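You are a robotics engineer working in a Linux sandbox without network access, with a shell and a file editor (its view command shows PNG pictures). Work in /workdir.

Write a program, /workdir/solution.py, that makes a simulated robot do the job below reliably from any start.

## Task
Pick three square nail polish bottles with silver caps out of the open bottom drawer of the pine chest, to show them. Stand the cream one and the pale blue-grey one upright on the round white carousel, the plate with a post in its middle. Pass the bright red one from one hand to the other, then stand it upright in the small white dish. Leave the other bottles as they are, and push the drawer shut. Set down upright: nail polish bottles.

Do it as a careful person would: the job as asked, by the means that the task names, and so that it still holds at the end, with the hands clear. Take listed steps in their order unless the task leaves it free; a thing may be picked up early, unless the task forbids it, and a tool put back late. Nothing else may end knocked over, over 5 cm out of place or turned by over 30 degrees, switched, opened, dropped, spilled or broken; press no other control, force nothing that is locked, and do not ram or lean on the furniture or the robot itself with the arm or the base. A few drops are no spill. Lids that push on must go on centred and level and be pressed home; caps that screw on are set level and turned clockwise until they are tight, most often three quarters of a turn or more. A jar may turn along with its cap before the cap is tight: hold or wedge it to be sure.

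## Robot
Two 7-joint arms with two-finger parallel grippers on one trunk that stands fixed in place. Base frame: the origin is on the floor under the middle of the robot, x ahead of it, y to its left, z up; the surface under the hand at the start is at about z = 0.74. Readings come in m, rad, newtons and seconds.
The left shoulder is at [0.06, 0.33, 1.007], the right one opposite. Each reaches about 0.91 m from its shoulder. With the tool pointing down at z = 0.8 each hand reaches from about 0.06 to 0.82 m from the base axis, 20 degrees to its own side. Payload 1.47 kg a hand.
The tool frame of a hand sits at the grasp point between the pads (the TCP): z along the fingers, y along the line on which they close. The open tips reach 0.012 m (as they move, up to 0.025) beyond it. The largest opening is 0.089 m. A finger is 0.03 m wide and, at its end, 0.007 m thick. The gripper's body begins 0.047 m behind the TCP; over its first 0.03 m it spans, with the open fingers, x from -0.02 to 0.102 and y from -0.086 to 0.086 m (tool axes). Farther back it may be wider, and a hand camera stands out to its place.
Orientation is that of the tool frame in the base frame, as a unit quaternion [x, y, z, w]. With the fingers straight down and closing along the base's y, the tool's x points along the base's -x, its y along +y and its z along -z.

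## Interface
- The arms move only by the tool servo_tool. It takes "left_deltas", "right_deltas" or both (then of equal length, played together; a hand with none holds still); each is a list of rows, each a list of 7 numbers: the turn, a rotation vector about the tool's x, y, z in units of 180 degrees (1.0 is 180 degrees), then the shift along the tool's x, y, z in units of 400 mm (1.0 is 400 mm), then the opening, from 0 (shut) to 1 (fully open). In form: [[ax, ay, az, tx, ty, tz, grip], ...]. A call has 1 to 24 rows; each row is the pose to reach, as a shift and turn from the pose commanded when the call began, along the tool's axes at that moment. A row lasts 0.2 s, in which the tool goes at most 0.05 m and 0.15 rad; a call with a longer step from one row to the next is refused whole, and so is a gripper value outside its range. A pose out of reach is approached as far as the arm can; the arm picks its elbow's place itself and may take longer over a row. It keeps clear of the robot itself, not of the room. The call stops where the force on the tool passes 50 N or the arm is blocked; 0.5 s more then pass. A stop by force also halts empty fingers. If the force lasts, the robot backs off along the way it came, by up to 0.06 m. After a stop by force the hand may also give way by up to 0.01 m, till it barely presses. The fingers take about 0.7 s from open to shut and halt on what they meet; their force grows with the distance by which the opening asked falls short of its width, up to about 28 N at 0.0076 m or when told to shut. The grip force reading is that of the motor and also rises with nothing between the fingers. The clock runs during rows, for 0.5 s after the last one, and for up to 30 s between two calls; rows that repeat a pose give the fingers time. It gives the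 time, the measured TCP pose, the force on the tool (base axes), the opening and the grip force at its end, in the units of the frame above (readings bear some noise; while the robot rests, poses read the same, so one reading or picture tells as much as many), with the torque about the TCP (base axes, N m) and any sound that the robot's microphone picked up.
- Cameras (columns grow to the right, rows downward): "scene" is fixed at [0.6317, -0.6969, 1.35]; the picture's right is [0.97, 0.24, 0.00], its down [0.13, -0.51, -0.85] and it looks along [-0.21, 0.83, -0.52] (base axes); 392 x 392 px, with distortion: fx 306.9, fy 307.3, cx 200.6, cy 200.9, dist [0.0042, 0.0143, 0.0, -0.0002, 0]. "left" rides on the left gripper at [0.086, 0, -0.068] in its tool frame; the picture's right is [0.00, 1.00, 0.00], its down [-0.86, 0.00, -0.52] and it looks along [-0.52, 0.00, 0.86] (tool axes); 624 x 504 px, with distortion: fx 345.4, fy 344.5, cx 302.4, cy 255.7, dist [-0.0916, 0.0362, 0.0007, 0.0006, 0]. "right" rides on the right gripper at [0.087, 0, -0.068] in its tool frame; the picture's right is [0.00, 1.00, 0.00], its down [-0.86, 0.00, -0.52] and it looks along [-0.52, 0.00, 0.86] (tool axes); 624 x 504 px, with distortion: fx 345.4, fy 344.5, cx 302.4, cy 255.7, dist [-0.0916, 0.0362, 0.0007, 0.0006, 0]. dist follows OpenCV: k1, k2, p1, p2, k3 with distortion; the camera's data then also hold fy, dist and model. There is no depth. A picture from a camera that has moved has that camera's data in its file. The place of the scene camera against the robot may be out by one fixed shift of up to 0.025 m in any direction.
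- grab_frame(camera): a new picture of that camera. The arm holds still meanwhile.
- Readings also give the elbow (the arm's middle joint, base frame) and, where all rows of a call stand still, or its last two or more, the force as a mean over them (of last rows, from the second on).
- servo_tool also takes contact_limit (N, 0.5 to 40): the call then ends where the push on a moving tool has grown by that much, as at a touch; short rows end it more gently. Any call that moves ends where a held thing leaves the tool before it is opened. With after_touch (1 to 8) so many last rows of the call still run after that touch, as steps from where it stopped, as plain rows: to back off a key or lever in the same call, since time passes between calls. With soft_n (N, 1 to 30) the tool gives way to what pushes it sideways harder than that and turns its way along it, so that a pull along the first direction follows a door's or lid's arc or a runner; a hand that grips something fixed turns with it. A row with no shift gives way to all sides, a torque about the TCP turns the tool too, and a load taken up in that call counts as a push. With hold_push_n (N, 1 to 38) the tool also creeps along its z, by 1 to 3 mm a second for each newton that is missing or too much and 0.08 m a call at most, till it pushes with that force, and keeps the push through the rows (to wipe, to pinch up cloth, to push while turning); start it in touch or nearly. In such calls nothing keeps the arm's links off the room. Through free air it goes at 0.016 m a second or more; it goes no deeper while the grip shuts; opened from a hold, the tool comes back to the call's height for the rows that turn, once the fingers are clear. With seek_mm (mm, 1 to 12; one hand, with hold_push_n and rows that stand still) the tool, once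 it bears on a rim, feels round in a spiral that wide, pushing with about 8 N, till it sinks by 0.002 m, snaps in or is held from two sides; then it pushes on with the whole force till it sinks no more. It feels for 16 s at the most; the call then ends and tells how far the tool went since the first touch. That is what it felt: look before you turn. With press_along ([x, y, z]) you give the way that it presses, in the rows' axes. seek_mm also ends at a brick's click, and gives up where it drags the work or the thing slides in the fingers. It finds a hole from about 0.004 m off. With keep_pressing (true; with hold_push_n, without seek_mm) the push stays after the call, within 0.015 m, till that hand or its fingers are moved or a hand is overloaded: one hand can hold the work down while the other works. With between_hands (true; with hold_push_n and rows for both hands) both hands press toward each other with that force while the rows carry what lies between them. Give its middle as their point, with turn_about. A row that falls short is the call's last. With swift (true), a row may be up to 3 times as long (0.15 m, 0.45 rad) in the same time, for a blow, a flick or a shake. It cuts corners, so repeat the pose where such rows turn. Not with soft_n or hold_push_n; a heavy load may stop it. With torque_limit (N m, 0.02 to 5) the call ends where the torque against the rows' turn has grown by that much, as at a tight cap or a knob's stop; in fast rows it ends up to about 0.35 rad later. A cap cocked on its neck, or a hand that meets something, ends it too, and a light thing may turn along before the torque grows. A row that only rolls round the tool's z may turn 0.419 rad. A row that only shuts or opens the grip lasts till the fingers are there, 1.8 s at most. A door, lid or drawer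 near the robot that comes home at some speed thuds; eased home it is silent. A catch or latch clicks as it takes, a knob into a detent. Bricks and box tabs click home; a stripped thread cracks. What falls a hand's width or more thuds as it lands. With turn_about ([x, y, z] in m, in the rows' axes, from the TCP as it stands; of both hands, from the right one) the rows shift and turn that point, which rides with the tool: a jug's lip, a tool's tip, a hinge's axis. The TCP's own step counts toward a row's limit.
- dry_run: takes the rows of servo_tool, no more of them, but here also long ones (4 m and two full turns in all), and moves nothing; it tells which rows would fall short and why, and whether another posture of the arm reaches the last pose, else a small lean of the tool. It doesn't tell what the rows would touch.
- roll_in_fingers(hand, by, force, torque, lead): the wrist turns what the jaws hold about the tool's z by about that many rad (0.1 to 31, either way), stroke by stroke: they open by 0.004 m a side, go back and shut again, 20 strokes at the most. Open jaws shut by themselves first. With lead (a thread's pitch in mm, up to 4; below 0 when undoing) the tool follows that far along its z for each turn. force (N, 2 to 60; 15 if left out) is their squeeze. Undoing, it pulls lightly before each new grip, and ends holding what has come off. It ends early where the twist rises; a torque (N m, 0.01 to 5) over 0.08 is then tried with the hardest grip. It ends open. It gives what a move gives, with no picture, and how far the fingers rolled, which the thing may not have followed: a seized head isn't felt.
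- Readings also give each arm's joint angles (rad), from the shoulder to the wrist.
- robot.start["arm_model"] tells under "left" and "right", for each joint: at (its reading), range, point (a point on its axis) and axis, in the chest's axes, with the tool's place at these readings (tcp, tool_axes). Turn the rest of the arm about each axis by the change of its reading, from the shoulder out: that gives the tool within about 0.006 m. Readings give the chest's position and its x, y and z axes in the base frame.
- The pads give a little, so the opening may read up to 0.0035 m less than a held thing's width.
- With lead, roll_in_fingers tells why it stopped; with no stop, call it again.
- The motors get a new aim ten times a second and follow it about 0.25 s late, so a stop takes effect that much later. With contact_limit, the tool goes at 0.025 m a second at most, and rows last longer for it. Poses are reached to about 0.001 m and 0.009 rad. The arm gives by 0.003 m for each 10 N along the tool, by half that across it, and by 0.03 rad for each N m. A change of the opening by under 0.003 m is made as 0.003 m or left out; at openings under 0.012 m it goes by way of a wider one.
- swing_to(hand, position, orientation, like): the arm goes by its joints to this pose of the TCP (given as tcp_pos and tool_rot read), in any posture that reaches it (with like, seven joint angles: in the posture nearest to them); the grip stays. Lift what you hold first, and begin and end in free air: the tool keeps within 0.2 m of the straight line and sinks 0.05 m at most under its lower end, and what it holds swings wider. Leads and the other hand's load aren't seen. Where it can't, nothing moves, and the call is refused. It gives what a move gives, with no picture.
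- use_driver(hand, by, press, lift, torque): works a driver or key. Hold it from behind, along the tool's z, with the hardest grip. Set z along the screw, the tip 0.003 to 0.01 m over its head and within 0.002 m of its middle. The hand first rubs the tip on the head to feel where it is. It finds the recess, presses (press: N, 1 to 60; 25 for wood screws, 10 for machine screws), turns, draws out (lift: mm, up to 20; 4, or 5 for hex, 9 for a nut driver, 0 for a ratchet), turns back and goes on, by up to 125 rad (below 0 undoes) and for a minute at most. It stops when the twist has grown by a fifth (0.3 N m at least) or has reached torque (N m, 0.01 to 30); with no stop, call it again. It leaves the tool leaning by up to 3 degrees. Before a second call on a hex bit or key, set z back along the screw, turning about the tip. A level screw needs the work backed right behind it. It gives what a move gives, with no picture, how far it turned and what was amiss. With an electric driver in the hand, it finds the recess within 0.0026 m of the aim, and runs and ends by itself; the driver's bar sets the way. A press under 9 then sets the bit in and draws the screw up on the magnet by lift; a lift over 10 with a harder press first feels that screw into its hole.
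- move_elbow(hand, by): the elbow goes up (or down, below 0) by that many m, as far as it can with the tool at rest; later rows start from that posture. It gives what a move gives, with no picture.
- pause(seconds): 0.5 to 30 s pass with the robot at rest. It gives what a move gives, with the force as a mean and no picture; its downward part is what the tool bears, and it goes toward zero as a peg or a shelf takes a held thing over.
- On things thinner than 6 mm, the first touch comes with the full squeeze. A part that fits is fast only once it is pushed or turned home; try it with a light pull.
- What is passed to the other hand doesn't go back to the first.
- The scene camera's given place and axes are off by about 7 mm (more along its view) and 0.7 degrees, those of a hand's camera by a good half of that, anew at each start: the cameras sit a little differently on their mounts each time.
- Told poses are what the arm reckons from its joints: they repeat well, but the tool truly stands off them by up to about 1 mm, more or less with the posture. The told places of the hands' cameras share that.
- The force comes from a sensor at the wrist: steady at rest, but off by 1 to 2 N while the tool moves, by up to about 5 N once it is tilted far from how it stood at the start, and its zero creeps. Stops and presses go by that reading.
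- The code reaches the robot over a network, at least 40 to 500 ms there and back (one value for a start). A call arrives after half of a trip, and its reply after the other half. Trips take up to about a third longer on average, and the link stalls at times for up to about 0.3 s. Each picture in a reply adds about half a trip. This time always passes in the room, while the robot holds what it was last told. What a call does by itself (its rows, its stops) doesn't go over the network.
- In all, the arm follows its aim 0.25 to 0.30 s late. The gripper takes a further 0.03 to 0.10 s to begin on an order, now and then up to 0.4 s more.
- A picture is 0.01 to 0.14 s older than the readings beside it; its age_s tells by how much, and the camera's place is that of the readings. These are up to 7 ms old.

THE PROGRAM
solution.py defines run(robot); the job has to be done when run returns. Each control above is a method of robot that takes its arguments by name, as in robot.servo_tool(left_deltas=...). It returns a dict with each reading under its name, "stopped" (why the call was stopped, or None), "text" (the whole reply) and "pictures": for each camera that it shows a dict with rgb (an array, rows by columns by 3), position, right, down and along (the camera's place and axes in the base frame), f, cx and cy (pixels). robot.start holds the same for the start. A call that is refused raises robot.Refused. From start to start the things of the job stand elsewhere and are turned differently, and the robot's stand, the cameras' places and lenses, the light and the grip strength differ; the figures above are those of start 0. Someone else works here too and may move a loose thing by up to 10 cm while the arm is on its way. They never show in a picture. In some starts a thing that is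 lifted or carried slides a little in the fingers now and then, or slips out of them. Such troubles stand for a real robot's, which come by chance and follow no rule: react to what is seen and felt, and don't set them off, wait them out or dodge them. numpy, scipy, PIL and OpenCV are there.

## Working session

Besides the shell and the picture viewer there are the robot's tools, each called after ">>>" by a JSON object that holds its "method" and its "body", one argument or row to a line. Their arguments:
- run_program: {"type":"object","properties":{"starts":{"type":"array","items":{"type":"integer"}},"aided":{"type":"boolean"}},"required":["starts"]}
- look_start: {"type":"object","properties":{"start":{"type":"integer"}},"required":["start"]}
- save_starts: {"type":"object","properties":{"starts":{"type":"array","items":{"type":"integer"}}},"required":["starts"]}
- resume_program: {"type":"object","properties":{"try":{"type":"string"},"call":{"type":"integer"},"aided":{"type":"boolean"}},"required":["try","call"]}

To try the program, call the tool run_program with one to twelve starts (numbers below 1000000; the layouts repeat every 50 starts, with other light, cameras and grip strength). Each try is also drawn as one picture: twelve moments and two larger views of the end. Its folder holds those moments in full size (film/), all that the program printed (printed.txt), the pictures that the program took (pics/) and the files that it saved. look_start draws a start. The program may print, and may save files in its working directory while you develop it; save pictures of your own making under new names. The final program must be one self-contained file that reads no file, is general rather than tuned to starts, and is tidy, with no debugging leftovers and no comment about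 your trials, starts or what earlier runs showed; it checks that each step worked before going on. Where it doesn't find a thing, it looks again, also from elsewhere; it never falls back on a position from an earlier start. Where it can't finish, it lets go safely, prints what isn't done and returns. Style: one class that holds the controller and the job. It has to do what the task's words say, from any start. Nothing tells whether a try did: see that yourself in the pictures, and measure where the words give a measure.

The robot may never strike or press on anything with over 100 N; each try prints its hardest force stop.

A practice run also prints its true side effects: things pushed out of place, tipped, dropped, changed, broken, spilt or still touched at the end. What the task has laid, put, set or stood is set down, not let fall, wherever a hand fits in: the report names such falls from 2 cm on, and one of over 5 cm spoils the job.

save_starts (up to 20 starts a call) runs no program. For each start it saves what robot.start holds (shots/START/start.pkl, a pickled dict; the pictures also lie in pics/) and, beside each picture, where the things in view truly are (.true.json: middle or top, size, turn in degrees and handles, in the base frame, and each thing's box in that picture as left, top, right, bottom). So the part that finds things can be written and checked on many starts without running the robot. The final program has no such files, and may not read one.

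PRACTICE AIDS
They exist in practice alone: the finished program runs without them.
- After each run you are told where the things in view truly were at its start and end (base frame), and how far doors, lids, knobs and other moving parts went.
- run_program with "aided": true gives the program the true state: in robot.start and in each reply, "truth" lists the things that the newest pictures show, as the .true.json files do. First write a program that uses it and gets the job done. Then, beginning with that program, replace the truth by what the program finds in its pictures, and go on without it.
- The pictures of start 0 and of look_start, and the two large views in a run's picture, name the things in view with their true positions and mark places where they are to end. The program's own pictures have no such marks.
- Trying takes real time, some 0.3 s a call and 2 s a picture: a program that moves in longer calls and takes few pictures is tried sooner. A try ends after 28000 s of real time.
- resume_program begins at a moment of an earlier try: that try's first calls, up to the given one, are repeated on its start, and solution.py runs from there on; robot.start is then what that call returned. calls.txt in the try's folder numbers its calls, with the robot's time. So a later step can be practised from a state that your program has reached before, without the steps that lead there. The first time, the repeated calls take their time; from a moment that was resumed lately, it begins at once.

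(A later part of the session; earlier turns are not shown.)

>>> {"method": "run_program", "body": {
  "starts": [40,41,42,43,44,45,46,47,48,49]
}}

```text
start 40: the program ran to its end; ended at 224 s after 140 calls; force stops 0; side effects: none; picture: runs/018_start40/film.png
truly, at the start (base frame, m): nail polish bottle middle [0.716, 0.124, 0.827], turned -78.0 degrees; polish carousel top [0.36, 0.2, 0.758], turned -90.0 degrees; nail polish bottle middle [0.752, 0.116, 0.828], turned -84.0 degrees; nail polish bottle middle [0.739, 0.075, 0.828], turned -90.0 degrees; trinket dish middle [0.254, -0.032, 0.752], turned 68.0 degrees; bottom drawer middle [0.693, 0.002, 0.831], slid to 0.253 (shut 0.0, open 0.27); brush cap middle [0.567, -0.029, 0.84], turned -94.0 degrees; brush cap middle [0.57, 0.015, 0.84], turned -94.0 degrees; brush cap middle [0.595, -0.021, 0.84], turned -94.0 degrees; brush cap middle [0.595, -0.112, 0.836], turned -60.0 degrees; brush cap middle [0.596, 0.007, 0.84], turned -94.0 degrees; brush cap middle [0.573, 0.061, 0.84], turned -94.0 degrees; nail polish bottle middle [0.567, -0.029, 0.826], turned -94.0 degrees; brush cap middle [0.598, 0.035, 0.84], turned -94.0 degrees; nail polish bottle middle [0.57, 0.015, 0.826], turned -94.0 degrees; brush cap middle [0.575, 0.094, 0.84], turned -94.0 degrees
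truly, at the end (base frame, m): nail polish bottle middle [0.311, 0.19, 0.784], turned -14.0 degrees; polish carousel top [0.36, 0.2, 0.758], turned -89.0 degrees; nail polish bottle middle [0.375, 0.151, 0.785], turned -24.0 degrees; nail polish bottle middle [0.252, -0.03, 0.774], turned -150.0 degrees; trinket dish middle [0.254, -0.032, 0.752], turned 68.0 degrees; bottom drawer middle [0.946, 0.002, 0.831], slid to 0.0 (shut 0.0, open 0.27); brush cap middle [0.375, 0.151, 0.801], turned -24.0 degrees; carousel plate middle [0.36, 0.2, 0.767], turned to 0.9 degrees (shut 0.0, open 360.0); brush cap middle [0.252, -0.03, 0.791], turned -150.0 degrees; practice nail middle [0.51, -0.25, 0.753], turned -90.0 degrees; swatch plate middle [0.5, 0.29, 0.745], turned -90.0 degrees; practice nail middle [0.51, -0.31, 0.753], turned -90.0 degrees; practice nail middle [0.51, -0.37, 0.753], turned -90.0 degrees; brush cap middle [0.62, -0.245, 0.78], turned -90.0 degrees; buffing block middle [0.58, 0.29, 0.752], turned -86.0 degrees; top coat bottle middle [0.62, -0.245, 0.765], turned -90.0 degrees
truly, parts that move: bottom drawer slides from 0 (shut) to 270 (open) mm: 253 at the start, -0 to 253 on the way, 0 at the end; carousel plate turns from 0 (shut) to 360 (open) degrees: -0 at the start, -0 to 0.9 on the way, 0.9 at the end
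Setback (stand the cream bottle on the carousel): the bottle slipped out of the left hand

start 41: the program ran to its end; ended at 200 s after 121 calls; force stops 0; side effects: none; picture: runs/018_start41/film.png
truly, at the start (base frame, m): nail polish bottle middle [0.716, 0.124, 0.827], turned -78.0 degrees; polish carousel top [0.36, 0.2, 0.758], turned -90.0 degrees; nail polish bottle middle [0.752, 0.116, 0.828], turned -84.0 degrees; nail polish bottle middle [0.739, 0.075, 0.828], turned -90.0 degrees; trinket dish middle [0.276, -0.328, 0.752], turned -165.0 degrees; bottom drawer middle [0.693, 0.002, 0.831], slid to 0.253 (shut 0.0, open 0.27); brush cap middle [0.567, -0.029, 0.84], turned -94.0 degrees; brush cap middle [0.595, -0.112, 0.836], turned -60.0 degrees; carousel plate middle [0.36, 0.2, 0.767], turned to -0.0 degrees (shut 0.0, open 360.0); brush cap middle [0.57, 0.015, 0.84], turned -94.0 degrees; brush cap middle [0.595, -0.021, 0.84], turned -94.0 degrees; brush cap middle [0.575, 0.094, 0.84], turned -94.0 degrees; nail polish bottle middle [0.567, -0.029, 0.826], turned -94.0 degrees; brush cap middle [0.573, 0.061, 0.84], turned -94.0 degrees; brush cap middle [0.596, 0.007, 0.84], turned -94.0 degrees; nail polish bottle middle [0.595, -0.112, 0.823], turned -60.0 degrees
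truly, at the end (base frame, m): nail polish bottle middle [0.312, 0.191, 0.784], turned -18.0 degrees; nail polish bottle middle [0.377, 0.155, 0.785], turned -24.0 degrees; nail polish bottle middle [0.276, -0.329, 0.774], turned 150.0 degrees; trinket dish middle [0.276, -0.328, 0.752], turned -165.0 degrees; bottom drawer middle [0.946, 0.002, 0.831], slid to 0.0 (shut 0.0, open 0.27); brush cap middle [0.312, 0.191, 0.8], turned -18.0 degrees; brush cap middle [0.377, 0.155, 0.801], turned -24.0 degrees; brush cap middle [0.276, -0.329, 0.791], turned 150.0 degrees; carousel plate middle [0.36, 0.2, 0.767], turned to 0.8 degrees (shut 0.0, open 360.0); swatch plate middle [0.5, 0.29, 0.745], turned -90.0 degrees; practice nail middle [0.51, -0.25, 0.753], turned -90.0 degrees; practice nail middle [0.51, -0.31, 0.753], turned -90.0 degrees; practice nail middle [0.51, -0.37, 0.753], turned -90.0 degrees; brush cap middle [0.62, -0.245, 0.78], turned -90.0 degrees; buffing block middle [0.58, 0.29, 0.752], turned -86.0 degrees; top coat bottle middle [0.62, -0.245, 0.765], turned -90.0 degrees
truly, parts that move: bottom drawer slides from 0 (shut) to 270 (open) mm: 253 at the start, -0 to 253 on the way, 0 at the end; carousel plate turns from 0 (shut) to 360 (open) degrees: -0 at the start, -0 to 0.8 on the way, 0.8 at the end

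start 42: the program ran to its end; ended at 218 s after 121 calls; force stops 0; side effects: none; picture: runs/018_start42/film.png
truly, at the start (base frame, m): nail polish bottle middle [0.716, 0.124, 0.827], turned -78.0 degrees; polish carousel top [0.36, 0.2, 0.758], turned -90.0 degrees; nail polish bottle middle [0.752, 0.116, 0.828], turned -84.0 degrees; nail polish bottle middle [0.739, 0.075, 0.828], turned -90.0 degrees; trinket dish middle [0.327, -0.333, 0.752], turned -179.0 degrees; bottom drawer middle [0.693, 0.002, 0.831], slid to 0.253 (shut 0.0, open 0.27); brush cap middle [0.595, -0.112, 0.836], turned -60.0 degrees; brush cap middle [0.567, -0.029, 0.84], turned -94.0 degrees; brush cap middle [0.595, -0.021, 0.84], turned -94.0 degrees; brush cap middle [0.57, 0.015, 0.84], turned -94.0 degrees; nail polish bottle middle [0.567, -0.029, 0.826], turned -94.0 degrees; brush cap middle [0.631, -0.069, 0.833], turned -120.0 degrees; brush cap middle [0.596, 0.007, 0.84], turned -94.0 degrees; brush cap middle [0.639, -0.044, 0.833], turned -50.0 degrees; nail polish bottle middle [0.595, -0.021, 0.826], turned -94.0 degrees; brush cap middle [0.642, -0.016, 0.843], turned -98.0 degrees
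truly, at the end (base frame, m): nail polish bottle middle [0.311, 0.193, 0.784], turned -18.0 degrees; nail polish bottle middle [0.379, 0.157, 0.785], turned -24.0 degrees; nail polish bottle middle [0.326, -0.334, 0.774], turned 150.0 degrees; trinket dish middle [0.327, -0.333, 0.752], turned -179.0 degrees; bottom drawer middle [0.946, 0.002, 0.831], slid to 0.0 (shut 0.0, open 0.27); brush cap middle [0.311, 0.193, 0.8], turned -18.0 degrees; brush cap middle [0.379, 0.157, 0.801], turned -24.0 degrees; brush cap middle [0.326, -0.334, 0.791], turned 150.0 degrees; carousel plate middle [0.36, 0.2, 0.767], turned to 0.8 degrees (shut 0.0, open 360.0); swatch plate middle [0.5, 0.29, 0.745], turned -90.0 degrees; practice nail middle [0.51, -0.25, 0.753], turned -90.0 degrees; practice nail middle [0.51, -0.31, 0.753], turned -90.0 degrees; practice nail middle [0.51, -0.37, 0.753], turned -90.0 degrees; brush cap middle [0.62, -0.245, 0.78], turned -90.0 degrees; buffing block middle [0.58, 0.29, 0.752], turned -86.0 degrees; top coat bottle middle [0.62, -0.245, 0.765], turned -90.0 degrees
truly, parts that move: bottom drawer slides from 0 (shut) to 270 (open) mm: 253 at the start, -0 to 253 on the way, 0 at the end; carousel plate turns from 0 (shut) to 360 (open) degrees: -0 at the start, -0 to 0.8 on the way, 0.8 at the end; remover pump head slides from 0 (shut) to 12 (open) mm: -0 at the start, -0 to -0 on the way, -0 at the end

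start 43: the program ran to its end; ended at 221 s after 121 calls; force stops 0; side effects: none; picture: runs/018_start43/film.png
truly, at the start (base frame, m): nail polish bottle middle [0.716, 0.124, 0.827], turned -78.0 degrees; polish carousel top [0.36, 0.2, 0.758], turned -90.0 degrees; nail polish bottle middle [0.752, 0.116, 0.828], turned -84.0 degrees; nail polish bottle middle [0.739, 0.075, 0.828], turned -90.0 degrees; trinket dish middle [0.434, -0.043, 0.752], turned -137.0 degrees; bottom drawer middle [0.693, 0.002, 0.831], slid to 0.253 (shut 0.0, open 0.27); brush cap middle [0.595, -0.021, 0.84], turned -94.0 degrees; brush cap middle [0.595, -0.112, 0.836], turned -60.0 degrees; brush cap middle [0.596, 0.007, 0.84], turned -94.0 degrees; brush cap middle [0.598, 0.035, 0.84], turned -94.0 degrees; carousel plate middle [0.36, 0.2, 0.767], turned to -0.0 degrees (shut 0.0, open 360.0); brush cap middle [0.631, -0.069, 0.833], turned -120.0 degrees; brush cap middle [0.642, -0.016, 0.843], turned -98.0 degrees; brush cap middle [0.639, -0.044, 0.833], turned -50.0 degrees; brush cap middle [0.657, -0.063, 0.833], turned -90.0 degrees; card box middle [0.586, 0.048, 0.818], turned -93.0 degrees
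truly, at the end (base frame, m): nail polish bottle middle [0.312, 0.191, 0.784], turned -18.0 degrees; nail polish bottle middle [0.377, 0.155, 0.785], turned -24.0 degrees; nail polish bottle middle [0.433, -0.043, 0.774], turned 180.0 degrees; trinket dish middle [0.434, -0.043, 0.752], turned -137.0 degrees; bottom drawer middle [0.946, 0.002, 0.831], slid to 0.0 (shut 0.0, open 0.27); brush cap middle [0.312, 0.191, 0.8], turned -18.0 degrees; brush cap middle [0.377, 0.155, 0.801], turned -24.0 degrees; carousel plate middle [0.36, 0.2, 0.767], turned to 0.9 degrees (shut 0.0, open 360.0); brush cap middle [0.433, -0.043, 0.791], turned 180.0 degrees; swatch plate middle [0.5, 0.29, 0.745], turned -90.0 degrees; practice nail middle [0.51, -0.25, 0.753], turned -90.0 degrees; practice nail middle [0.51, -0.31, 0.753], turned -90.0 degrees; practice nail middle [0.51, -0.37, 0.753], turned -90.0 degrees; brush cap middle [0.62, -0.245, 0.78], turned -90.0 degrees; buffing block middle [0.58, 0.29, 0.752], turned -86.0 degrees; top coat bottle middle [0.62, -0.245, 0.765], turned -90.0 degrees
truly, parts that move: bottom drawer slides from 0 (shut) to 270 (open) mm: 253 at the start, -0 to 253 on the way, 0 at the end; carousel plate turns from 0 (shut) to 360 (open) degrees: -0 at the start, -0 to 0.9 on the way, 0.9 at the end; middle drawer slides from 0 (shut) to 270 (open) mm: 0 at the start, 0 to 0 on the way, 0 at the end

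start 44: the program ran to its end; ended at 229 s after 121 calls; force stops 0; side effects: none; picture: runs/018_start44/film.png
truly, at the start (base frame, m): nail polish bottle middle [0.716, 0.124, 0.827], turned -78.0 degrees; polish carousel top [0.36, 0.2, 0.758], turned -90.0 degrees; nail polish bottle middle [0.752, 0.116, 0.828], turned -84.0 degrees; nail polish bottle middle [0.739, 0.075, 0.828], turned -90.0 degrees; trinket dish middle [0.346, -0.047, 0.752], turned -88.0 degrees; bottom drawer middle [0.693, 0.002, 0.831], slid to 0.253 (shut 0.0, open 0.27); brush cap middle [0.595, -0.112, 0.836], turned -60.0 degrees; brush cap middle [0.567, -0.029, 0.84], turned -94.0 degrees; brush cap middle [0.595, -0.021, 0.84], turned -94.0 degrees; brush cap middle [0.57, 0.015, 0.84], turned -94.0 degrees; nail polish bottle middle [0.567, -0.029, 0.826], turned -94.0 degrees; brush cap middle [0.631, -0.069, 0.833], turned -120.0 degrees; brush cap middle [0.596, 0.007, 0.84], turned -94.0 degrees; brush cap middle [0.575, 0.094, 0.84], turned -94.0 degrees; brush cap middle [0.639, -0.044, 0.833], turned -50.0 degrees; brush cap middle [0.602, 0.125, 0.84], turned -94.0 degrees
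truly, at the end (base frame, m): nail polish bottle middle [0.309, 0.192, 0.784], turned -18.0 degrees; nail polish bottle middle [0.377, 0.154, 0.785], turned -24.0 degrees; nail polish bottle middle [0.344, -0.044, 0.774], turned -170.0 degrees; trinket dish middle [0.346, -0.047, 0.752], turned -88.0 degrees; bottom drawer middle [0.946, 0.002, 0.831], slid to -0.0 (shut 0.0, open 0.27); brush cap middle [0.309, 0.192, 0.8], turned -18.0 degrees; brush cap middle [0.377, 0.154, 0.801], turned -24.0 degrees; carousel plate middle [0.36, 0.2, 0.767], turned to -0.1 degrees (shut 0.0, open 360.0); brush cap middle [0.344, -0.044, 0.791], turned -170.0 degrees; swatch plate middle [0.5, 0.29, 0.745], turned -90.0 degrees; practice nail middle [0.51, -0.25, 0.753], turned -90.0 degrees; practice nail middle [0.51, -0.31, 0.753], turned -90.0 degrees; practice nail middle [0.51, -0.37, 0.753], turned -90.0 degrees; brush cap middle [0.62, -0.245, 0.78], turned -90.0 degrees; buffing block middle [0.58, 0.29, 0.752], turned -86.0 degrees; top coat bottle middle [0.62, -0.245, 0.765], turned -90.0 degrees
truly, parts that move: bottom drawer slides from 0 (shut) to 270 (open) mm: 253 at the start, -0 to 253 on the way, -0 at the end; carousel plate turns from 0 (shut) to 360 (open) degrees: -0 at the start, -0.1 to -0 on the way, -0.1 at the end

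start 45: the program ran to its end; ended at 195 s after 121 calls; force stops 0; side effects: none; picture: runs/018_start45/film.png
truly, at the start (base frame, m): nail polish bottle middle [0.716, 0.124, 0.827], turned -78.0 degrees; polish carousel top [0.36, 0.2, 0.758], turned -90.0 degrees; nail polish bottle middle [0.752, 0.116, 0.828], turned -84.0 degrees; nail polish bottle middle [0.739, 0.075, 0.828], turned -90.0 degrees; trinket dish middle [0.304, -0.281, 0.752], turned -137.0 degrees; bottom drawer middle [0.693, 0.002, 0.831], slid to 0.253 (shut 0.0, open 0.27); carousel plate middle [0.36, 0.2, 0.767], turned to -0.0 degrees (shut 0.0, open 360.0); brush cap middle [0.575, 0.094, 0.84], turned -94.0 degrees; brush cap middle [0.602, 0.125, 0.84], turned -94.0 degrees; brush cap middle [0.573, 0.061, 0.84], turned -94.0 degrees; brush cap middle [0.567, -0.029, 0.84], turned -94.0 degrees; swatch plate middle [0.5, 0.29, 0.745], turned -90.0 degrees; nail polish bottle middle [0.602, 0.125, 0.827], turned -94.0 degrees; brush cap middle [0.595, -0.112, 0.836], turned -60.0 degrees; brush cap middle [0.57, 0.015, 0.84], turned -94.0 degrees; brush cap middle [0.595, -0.021, 0.84], turned -94.0 degrees
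truly, at the end (base frame, m): nail polish bottle middle [0.313, 0.194, 0.784], turned -18.0 degrees; nail polish bottle middle [0.379, 0.159, 0.785], turned -24.0 degrees; nail polish bottle middle [0.302, -0.276, 0.774], turned 160.0 degrees; trinket dish middle [0.304, -0.281, 0.752], turned -137.0 degrees; bottom drawer middle [0.946, 0.002, 0.831], slid to 0.0 (shut 0.0, open 0.27); brush cap middle [0.313, 0.194, 0.8], turned -18.0 degrees; brush cap middle [0.302, -0.276, 0.791], turned 160.0 degrees; brush cap middle [0.379, 0.159, 0.801], turned -24.0 degrees; carousel plate middle [0.36, 0.2, 0.767], turned to 0.5 degrees (shut 0.0, open 360.0); swatch plate middle [0.5, 0.29, 0.745], turned -90.0 degrees; practice nail middle [0.51, -0.25, 0.753], turned -90.0 degrees; practice nail middle [0.51, -0.31, 0.753], turned -90.0 degrees; practice nail middle [0.51, -0.37, 0.753], turned -90.0 degrees; brush cap middle [0.62, -0.245, 0.78], turned -90.0 degrees; buffing block middle [0.58, 0.29, 0.752], turned -86.0 degrees; top coat bottle middle [0.62, -0.245, 0.765], turned -90.0 degrees
truly, parts that move: bottom drawer slides from 0 (shut) to 270 (open) mm: 253 at the start, -0 to 253 on the way, 0 at the end; carousel plate turns from 0 (shut) to 360 (open) degrees: -0 at the start, -0 to 0.5 on the way, 0.5 at the end

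start 46: the program ran to its end; ended at 260 s after 128 calls; force stops 0; side effects: none; picture: runs/018_start46/film.png
truly, at the start (base frame, m): nail polish bottle middle [0.766, 0.124, 0.827], turned -78.0 degrees; polish carousel top [0.41, 0.2, 0.758], turned -90.0 degrees; nail polish bottle middle [0.802, 0.116, 0.828], turned -84.0 degrees; nail polish bottle middle [0.789, 0.075, 0.828], turned -90.0 degrees; trinket dish middle [0.339, -0.141, 0.752], turned -8.0 degrees; bottom drawer middle [0.743, 0.002, 0.831], slid to 0.253 (shut 0.0, open 0.27); brush cap middle [0.617, -0.029, 0.84], turned -94.0 degrees; brush cap middle [0.62, 0.015, 0.84], turned -94.0 degrees; brush cap middle [0.645, -0.112, 0.836], turned -60.0 degrees; carousel plate middle [0.41, 0.2, 0.767], turned to -0.0 degrees (shut 0.0, open 360.0); brush cap middle [0.645, -0.021, 0.84], turned -94.0 degrees; nail polish bottle middle [0.617, -0.029, 0.826], turned -94.0 degrees; brush cap middle [0.646, 0.007, 0.84], turned -94.0 degrees; brush cap middle [0.623, 0.061, 0.84], turned -94.0 degrees; brush cap middle [0.648, 0.035, 0.84], turned -94.0 degrees; brush cap middle [0.625, 0.094, 0.84], turned -94.0 degrees
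truly, at the end (base frame, m): nail polish bottle middle [0.361, 0.191, 0.784], turned -19.0 degrees; polish carousel top [0.41, 0.2, 0.758], turned -90.0 degrees; nail polish bottle middle [0.426, 0.152, 0.785], turned -17.0 degrees; nail polish bottle middle [0.338, -0.142, 0.774], turned 179.0 degrees; trinket dish middle [0.339, -0.141, 0.752], turned -8.0 degrees; bottom drawer middle [0.996, 0.002, 0.831], slid to -0.0 (shut 0.0, open 0.27); brush cap middle [0.361, 0.191, 0.8], turned -19.0 degrees; brush cap middle [0.338, -0.142, 0.791], turned 179.0 degrees; brush cap middle [0.426, 0.152, 0.801], turned -17.0 degrees; carousel plate middle [0.41, 0.2, 0.767], turned to 0.1 degrees (shut 0.0, open 360.0); swatch plate middle [0.55, 0.29, 0.745], turned -90.0 degrees; practice nail middle [0.56, -0.25, 0.753], turned -90.0 degrees; practice nail middle [0.56, -0.31, 0.753], turned -90.0 degrees; practice nail middle [0.56, -0.37, 0.753], turned -90.0 degrees; brush cap middle [0.67, -0.245, 0.78], turned -90.0 degrees; buffing block middle [0.63, 0.29, 0.752], turned -86.0 degrees
truly, parts that move: bottom drawer slides from 0 (shut) to 270 (open) mm: 253 at the start, -0 to 253 on the way, -0 at the end; carousel plate turns from 0 (shut) to 360 (open) degrees: -0 at the start, -0 to 0.9 on the way, 0.1 at the end

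start 47: the program ran to its end; ended at 215 s after 121 calls; force stops 0; side effects: none; picture: runs/018_start47/film.png
truly, at the start (base frame, m): nail polish bottle middle [0.766, 0.124, 0.827], turned -78.0 degrees; polish carousel top [0.41, 0.2, 0.758], turned -90.0 degrees; nail polish bottle middle [0.802, 0.116, 0.828], turned -84.0 degrees; nail polish bottle middle [0.789, 0.075, 0.828], turned -90.0 degrees; trinket dish middle [0.412, -0.16, 0.752], turned 146.0 degrees; bottom drawer middle [0.743, 0.002, 0.831], slid to 0.253 (shut 0.0, open 0.27); carousel plate middle [0.41, 0.2, 0.767], turned to -0.0 degrees (shut 0.0, open 360.0); brush cap middle [0.625, 0.094, 0.84], turned -94.0 degrees; brush cap middle [0.652, 0.125, 0.84], turned -94.0 degrees; brush cap middle [0.623, 0.061, 0.84], turned -94.0 degrees; brush cap middle [0.617, -0.029, 0.84], turned -94.0 degrees; swatch plate middle [0.55, 0.29, 0.745], turned -90.0 degrees; nail polish bottle middle [0.625, 0.094, 0.827], turned -94.0 degrees; brush cap middle [0.62, 0.015, 0.84], turned -94.0 degrees; nail polish bottle middle [0.652, 0.125, 0.827], turned -94.0 degrees; brush cap middle [0.645, -0.112, 0.836], turned -60.0 degrees
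truly, at the end (base frame, m): nail polish bottle middle [0.36, 0.192, 0.784], turned -18.0 degrees; polish carousel top [0.41, 0.2, 0.758], turned -90.0 degrees; nail polish bottle middle [0.425, 0.154, 0.785], turned -24.0 degrees; nail polish bottle middle [0.409, -0.158, 0.774], turned 180.0 degrees; trinket dish middle [0.412, -0.16, 0.752], turned 146.0 degrees; bottom drawer middle [0.996, 0.002, 0.831], slid to 0.0 (shut 0.0, open 0.27); brush cap middle [0.36, 0.192, 0.8], turned -18.0 degrees; brush cap middle [0.425, 0.154, 0.801], turned -24.0 degrees; brush cap middle [0.409, -0.158, 0.791], turned 180.0 degrees; carousel plate middle [0.41, 0.2, 0.767], turned to 0.5 degrees (shut 0.0, open 360.0); swatch plate middle [0.55, 0.29, 0.745], turned -90.0 degrees; practice nail middle [0.56, -0.25, 0.753], turned -90.0 degrees; practice nail middle [0.56, -0.31, 0.753], turned -90.0 degrees; practice nail middle [0.56, -0.37, 0.753], turned -90.0 degrees; brush cap middle [0.67, -0.245, 0.78], turned -90.0 degrees; buffing block middle [0.63, 0.29, 0.752], turned -86.0 degrees
truly, parts that move: bottom drawer slides from 0 (shut) to 270 (open) mm: 253 at the start, -0 to 253 on the way, 0 at the end; carousel plate turns from 0 (shut) to 360 (open) degrees: -0 at the start, -0 to 0.5 on the way, 0.5 at the end

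start 48: the program ran to its end; ended at 234 s after 121 calls; force stops 0; side effects: none; picture: runs/018_start48/film.png
truly, at the start (base frame, m): nail polish bottle middle [0.716, 0.124, 0.827], turned -78.0 degrees; polish carousel top [0.36, 0.2, 0.758], turned -90.0 degrees; nail polish bottle middle [0.752, 0.116, 0.828], turned -84.0 degrees; nail polish bottle middle [0.739, 0.075, 0.828], turned -90.0 degrees; trinket dish middle [0.269, -0.287, 0.752], turned 39.0 degrees; bottom drawer middle [0.693, 0.002, 0.831], slid to 0.253 (shut 0.0, open 0.27); brush cap middle [0.567, -0.029, 0.84], turned -94.0 degrees; brush cap middle [0.575, 0.094, 0.84], turned -94.0 degrees; brush cap middle [0.595, -0.112, 0.836], turned -60.0 degrees; carousel plate middle [0.36, 0.2, 0.767], turned to -0.0 degrees (shut 0.0, open 360.0); brush cap middle [0.573, 0.061, 0.84], turned -94.0 degrees; brush cap middle [0.602, 0.125, 0.84], turned -94.0 degrees; brush cap middle [0.57, 0.015, 0.84], turned -94.0 degrees; brush cap middle [0.595, -0.021, 0.84], turned -94.0 degrees; nail polish bottle middle [0.567, -0.029, 0.826], turned -94.0 degrees; brush cap middle [0.596, 0.007, 0.84], turned -94.0 degrees
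truly, at the end (base frame, m): nail polish bottle middle [0.31, 0.193, 0.784], turned -18.0 degrees; nail polish bottle middle [0.376, 0.156, 0.785], turned -24.0 degrees; nail polish bottle middle [0.267, -0.285, 0.774], turned 160.0 degrees; trinket dish middle [0.269, -0.287, 0.752], turned 39.0 degrees; bottom drawer middle [0.946, 0.002, 0.831], slid to 0.0 (shut 0.0, open 0.27); brush cap middle [0.31, 0.193, 0.8], turned -18.0 degrees; brush cap middle [0.376, 0.156, 0.801], turned -24.0 degrees; brush cap middle [0.267, -0.285, 0.791], turned 160.0 degrees; carousel plate middle [0.36, 0.2, 0.767], turned to 0.5 degrees (shut 0.0, open 360.0); swatch plate middle [0.5, 0.29, 0.745], turned -90.0 degrees; practice nail middle [0.51, -0.25, 0.753], turned -90.0 degrees; practice nail middle [0.51, -0.31, 0.753], turned -90.0 degrees; practice nail middle [0.51, -0.37, 0.753], turned -90.0 degrees; brush cap middle [0.62, -0.245, 0.78], turned -90.0 degrees; buffing block middle [0.58, 0.29, 0.752], turned -86.0 degrees; top coat bottle middle [0.62, -0.245, 0.765], turned -90.0 degrees
truly, parts that move: bottom drawer slides from 0 (shut) to 270 (open) mm: 253 at the start, -0 to 253 on the way, 0 at the end; carousel plate turns from 0 (shut) to 360 (open) degrees: -0 at the start, -0 to 0.5 on the way, 0.5 at the end

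start 49: the program ran to its end; ended at 210 s after 123 calls; force stops 0; side effects: none; picture: runs/018_start49/film.png
truly, at the start (base frame, m): nail polish bottle middle [0.716, 0.074, 0.827], turned -78.0 degrees; polish carousel top [0.36, 0.15, 0.758], turned -90.0 degrees; nail polish bottle middle [0.752, 0.066, 0.828], turned -84.0 degrees; nail polish bottle middle [0.739, 0.025, 0.828], turned -90.0 degrees; trinket dish middle [0.299, -0.122, 0.752], turned 124.0 degrees; bottom drawer middle [0.693, -0.048, 0.831], slid to 0.253 (shut 0.0, open 0.27); brush cap middle [0.567, -0.079, 0.84], turned -94.0 degrees; brush cap middle [0.57, -0.035, 0.84], turned -94.0 degrees; brush cap middle [0.595, -0.071, 0.84], turned -94.0 degrees; brush cap middle [0.573, 0.011, 0.84], turned -94.0 degrees; brush cap middle [0.596, -0.043, 0.84], turned -94.0 degrees; nail polish bottle middle [0.567, -0.079, 0.826], turned -94.0 degrees; brush cap middle [0.595, -0.162, 0.836], turned -60.0 degrees; brush cap middle [0.598, -0.015, 0.84], turned -94.0 degrees; nail polish bottle middle [0.57, -0.035, 0.826], turned -94.0 degrees; brush cap middle [0.575, 0.044, 0.84], turned -94.0 degrees
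truly, at the end (base frame, m): nail polish bottle middle [0.308, 0.138, 0.784], turned -18.0 degrees; polish carousel top [0.36, 0.15, 0.758], turned -88.0 degrees; nail polish bottle middle [0.373, 0.102, 0.785], turned -24.0 degrees; nail polish bottle middle [0.299, -0.119, 0.774], turned -170.0 degrees; trinket dish middle [0.299, -0.122, 0.752], turned 124.0 degrees; bottom drawer middle [0.946, -0.048, 0.831], slid to 0.0 (shut 0.0, open 0.27); brush cap middle [0.308, 0.138, 0.8], turned -18.0 degrees; brush cap middle [0.373, 0.102, 0.801], turned -24.0 degrees; brush cap middle [0.299, -0.119, 0.791], turned -170.0 degrees; carousel plate middle [0.36, 0.15, 0.767], turned to 1.5 degrees (shut 0.0, open 360.0); swatch plate middle [0.5, 0.24, 0.745], turned -90.0 degrees; practice nail middle [0.51, -0.3, 0.753], turned -90.0 degrees; practice nail middle [0.51, -0.36, 0.753], turned -90.0 degrees; brush cap middle [0.62, -0.295, 0.78], turned -90.0 degrees; buffing block middle [0.58, 0.24, 0.752], turned -86.0 degrees; practice nail middle [0.51, -0.42, 0.753], turned -90.0 degrees
truly, parts that move: bottom drawer slides from 0 (shut) to 270 (open) mm: 253 at the start, -0 to 253 on the way, 0 at the end; carousel plate turns from 0 (shut) to 360 (open) degrees: -0 at the start, -0 to 1.5 on the way, 1.5 at the end
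```

```bash
cd /workdir && cmp solution.py dev/job.py && echo same && python3 -m py_compile solution.py && wc -l solution.py && grep -nE "truth|open\(|pickle|\.save|imwrite" solution.py; grep -nE "^(class|def) " solution.py; ls runs | tail -32; for d in runs/016_* runs/017_* runs/018_*; do echo "== $d"; cat $d/printed.txt | tail -4; done
```

```text
same
744 solution.py
18:class PolishShow:
743:def run(robot):
015_start217
015_start219
016_start20
016_start21
016_start22
016_start23
016_start24
016_start25
016_start26
016_start27
016_start28
016_start29
017_start30
017_start31
017_start32
017_start33
017_start34
017_start35
017_start36
017_start37
017_start38
017_start39
018_start40
018_start41
018_start42
018_start43
018_start44
018_start45
018_start46
018_start47
018_start48
018_start49
== runs/016_start20
== runs/016_start21
== runs/016_start22
== runs/016_start23
== runs/016_start24
== runs/016_start25
== runs/016_start26
Setback (stand the cream bottle on the carousel): the bottle slipped out of the left hand
== runs/016_start27
== runs/016_start28
Setback (stand the cream bottle on the carousel): the bottle slipped out of the left hand
== runs/016_start29
== runs/017_start30
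== runs/017_start31
== runs/017_start32
== runs/017_start33
== runs/017_start34
== runs/017_start35
== runs/017_start36
== runs/017_start37
== runs/017_start38
== runs/017_start39
== runs/018_start40
Setback (stand the cream bottle on the carousel): the bottle slipped out of the left hand
== runs/018_start41
== runs/018_start42
== runs/018_start43
== runs/018_start44
== runs/018_start45
== runs/018_start46
== runs/018_start47
== runs/018_start48
== runs/018_start49
```

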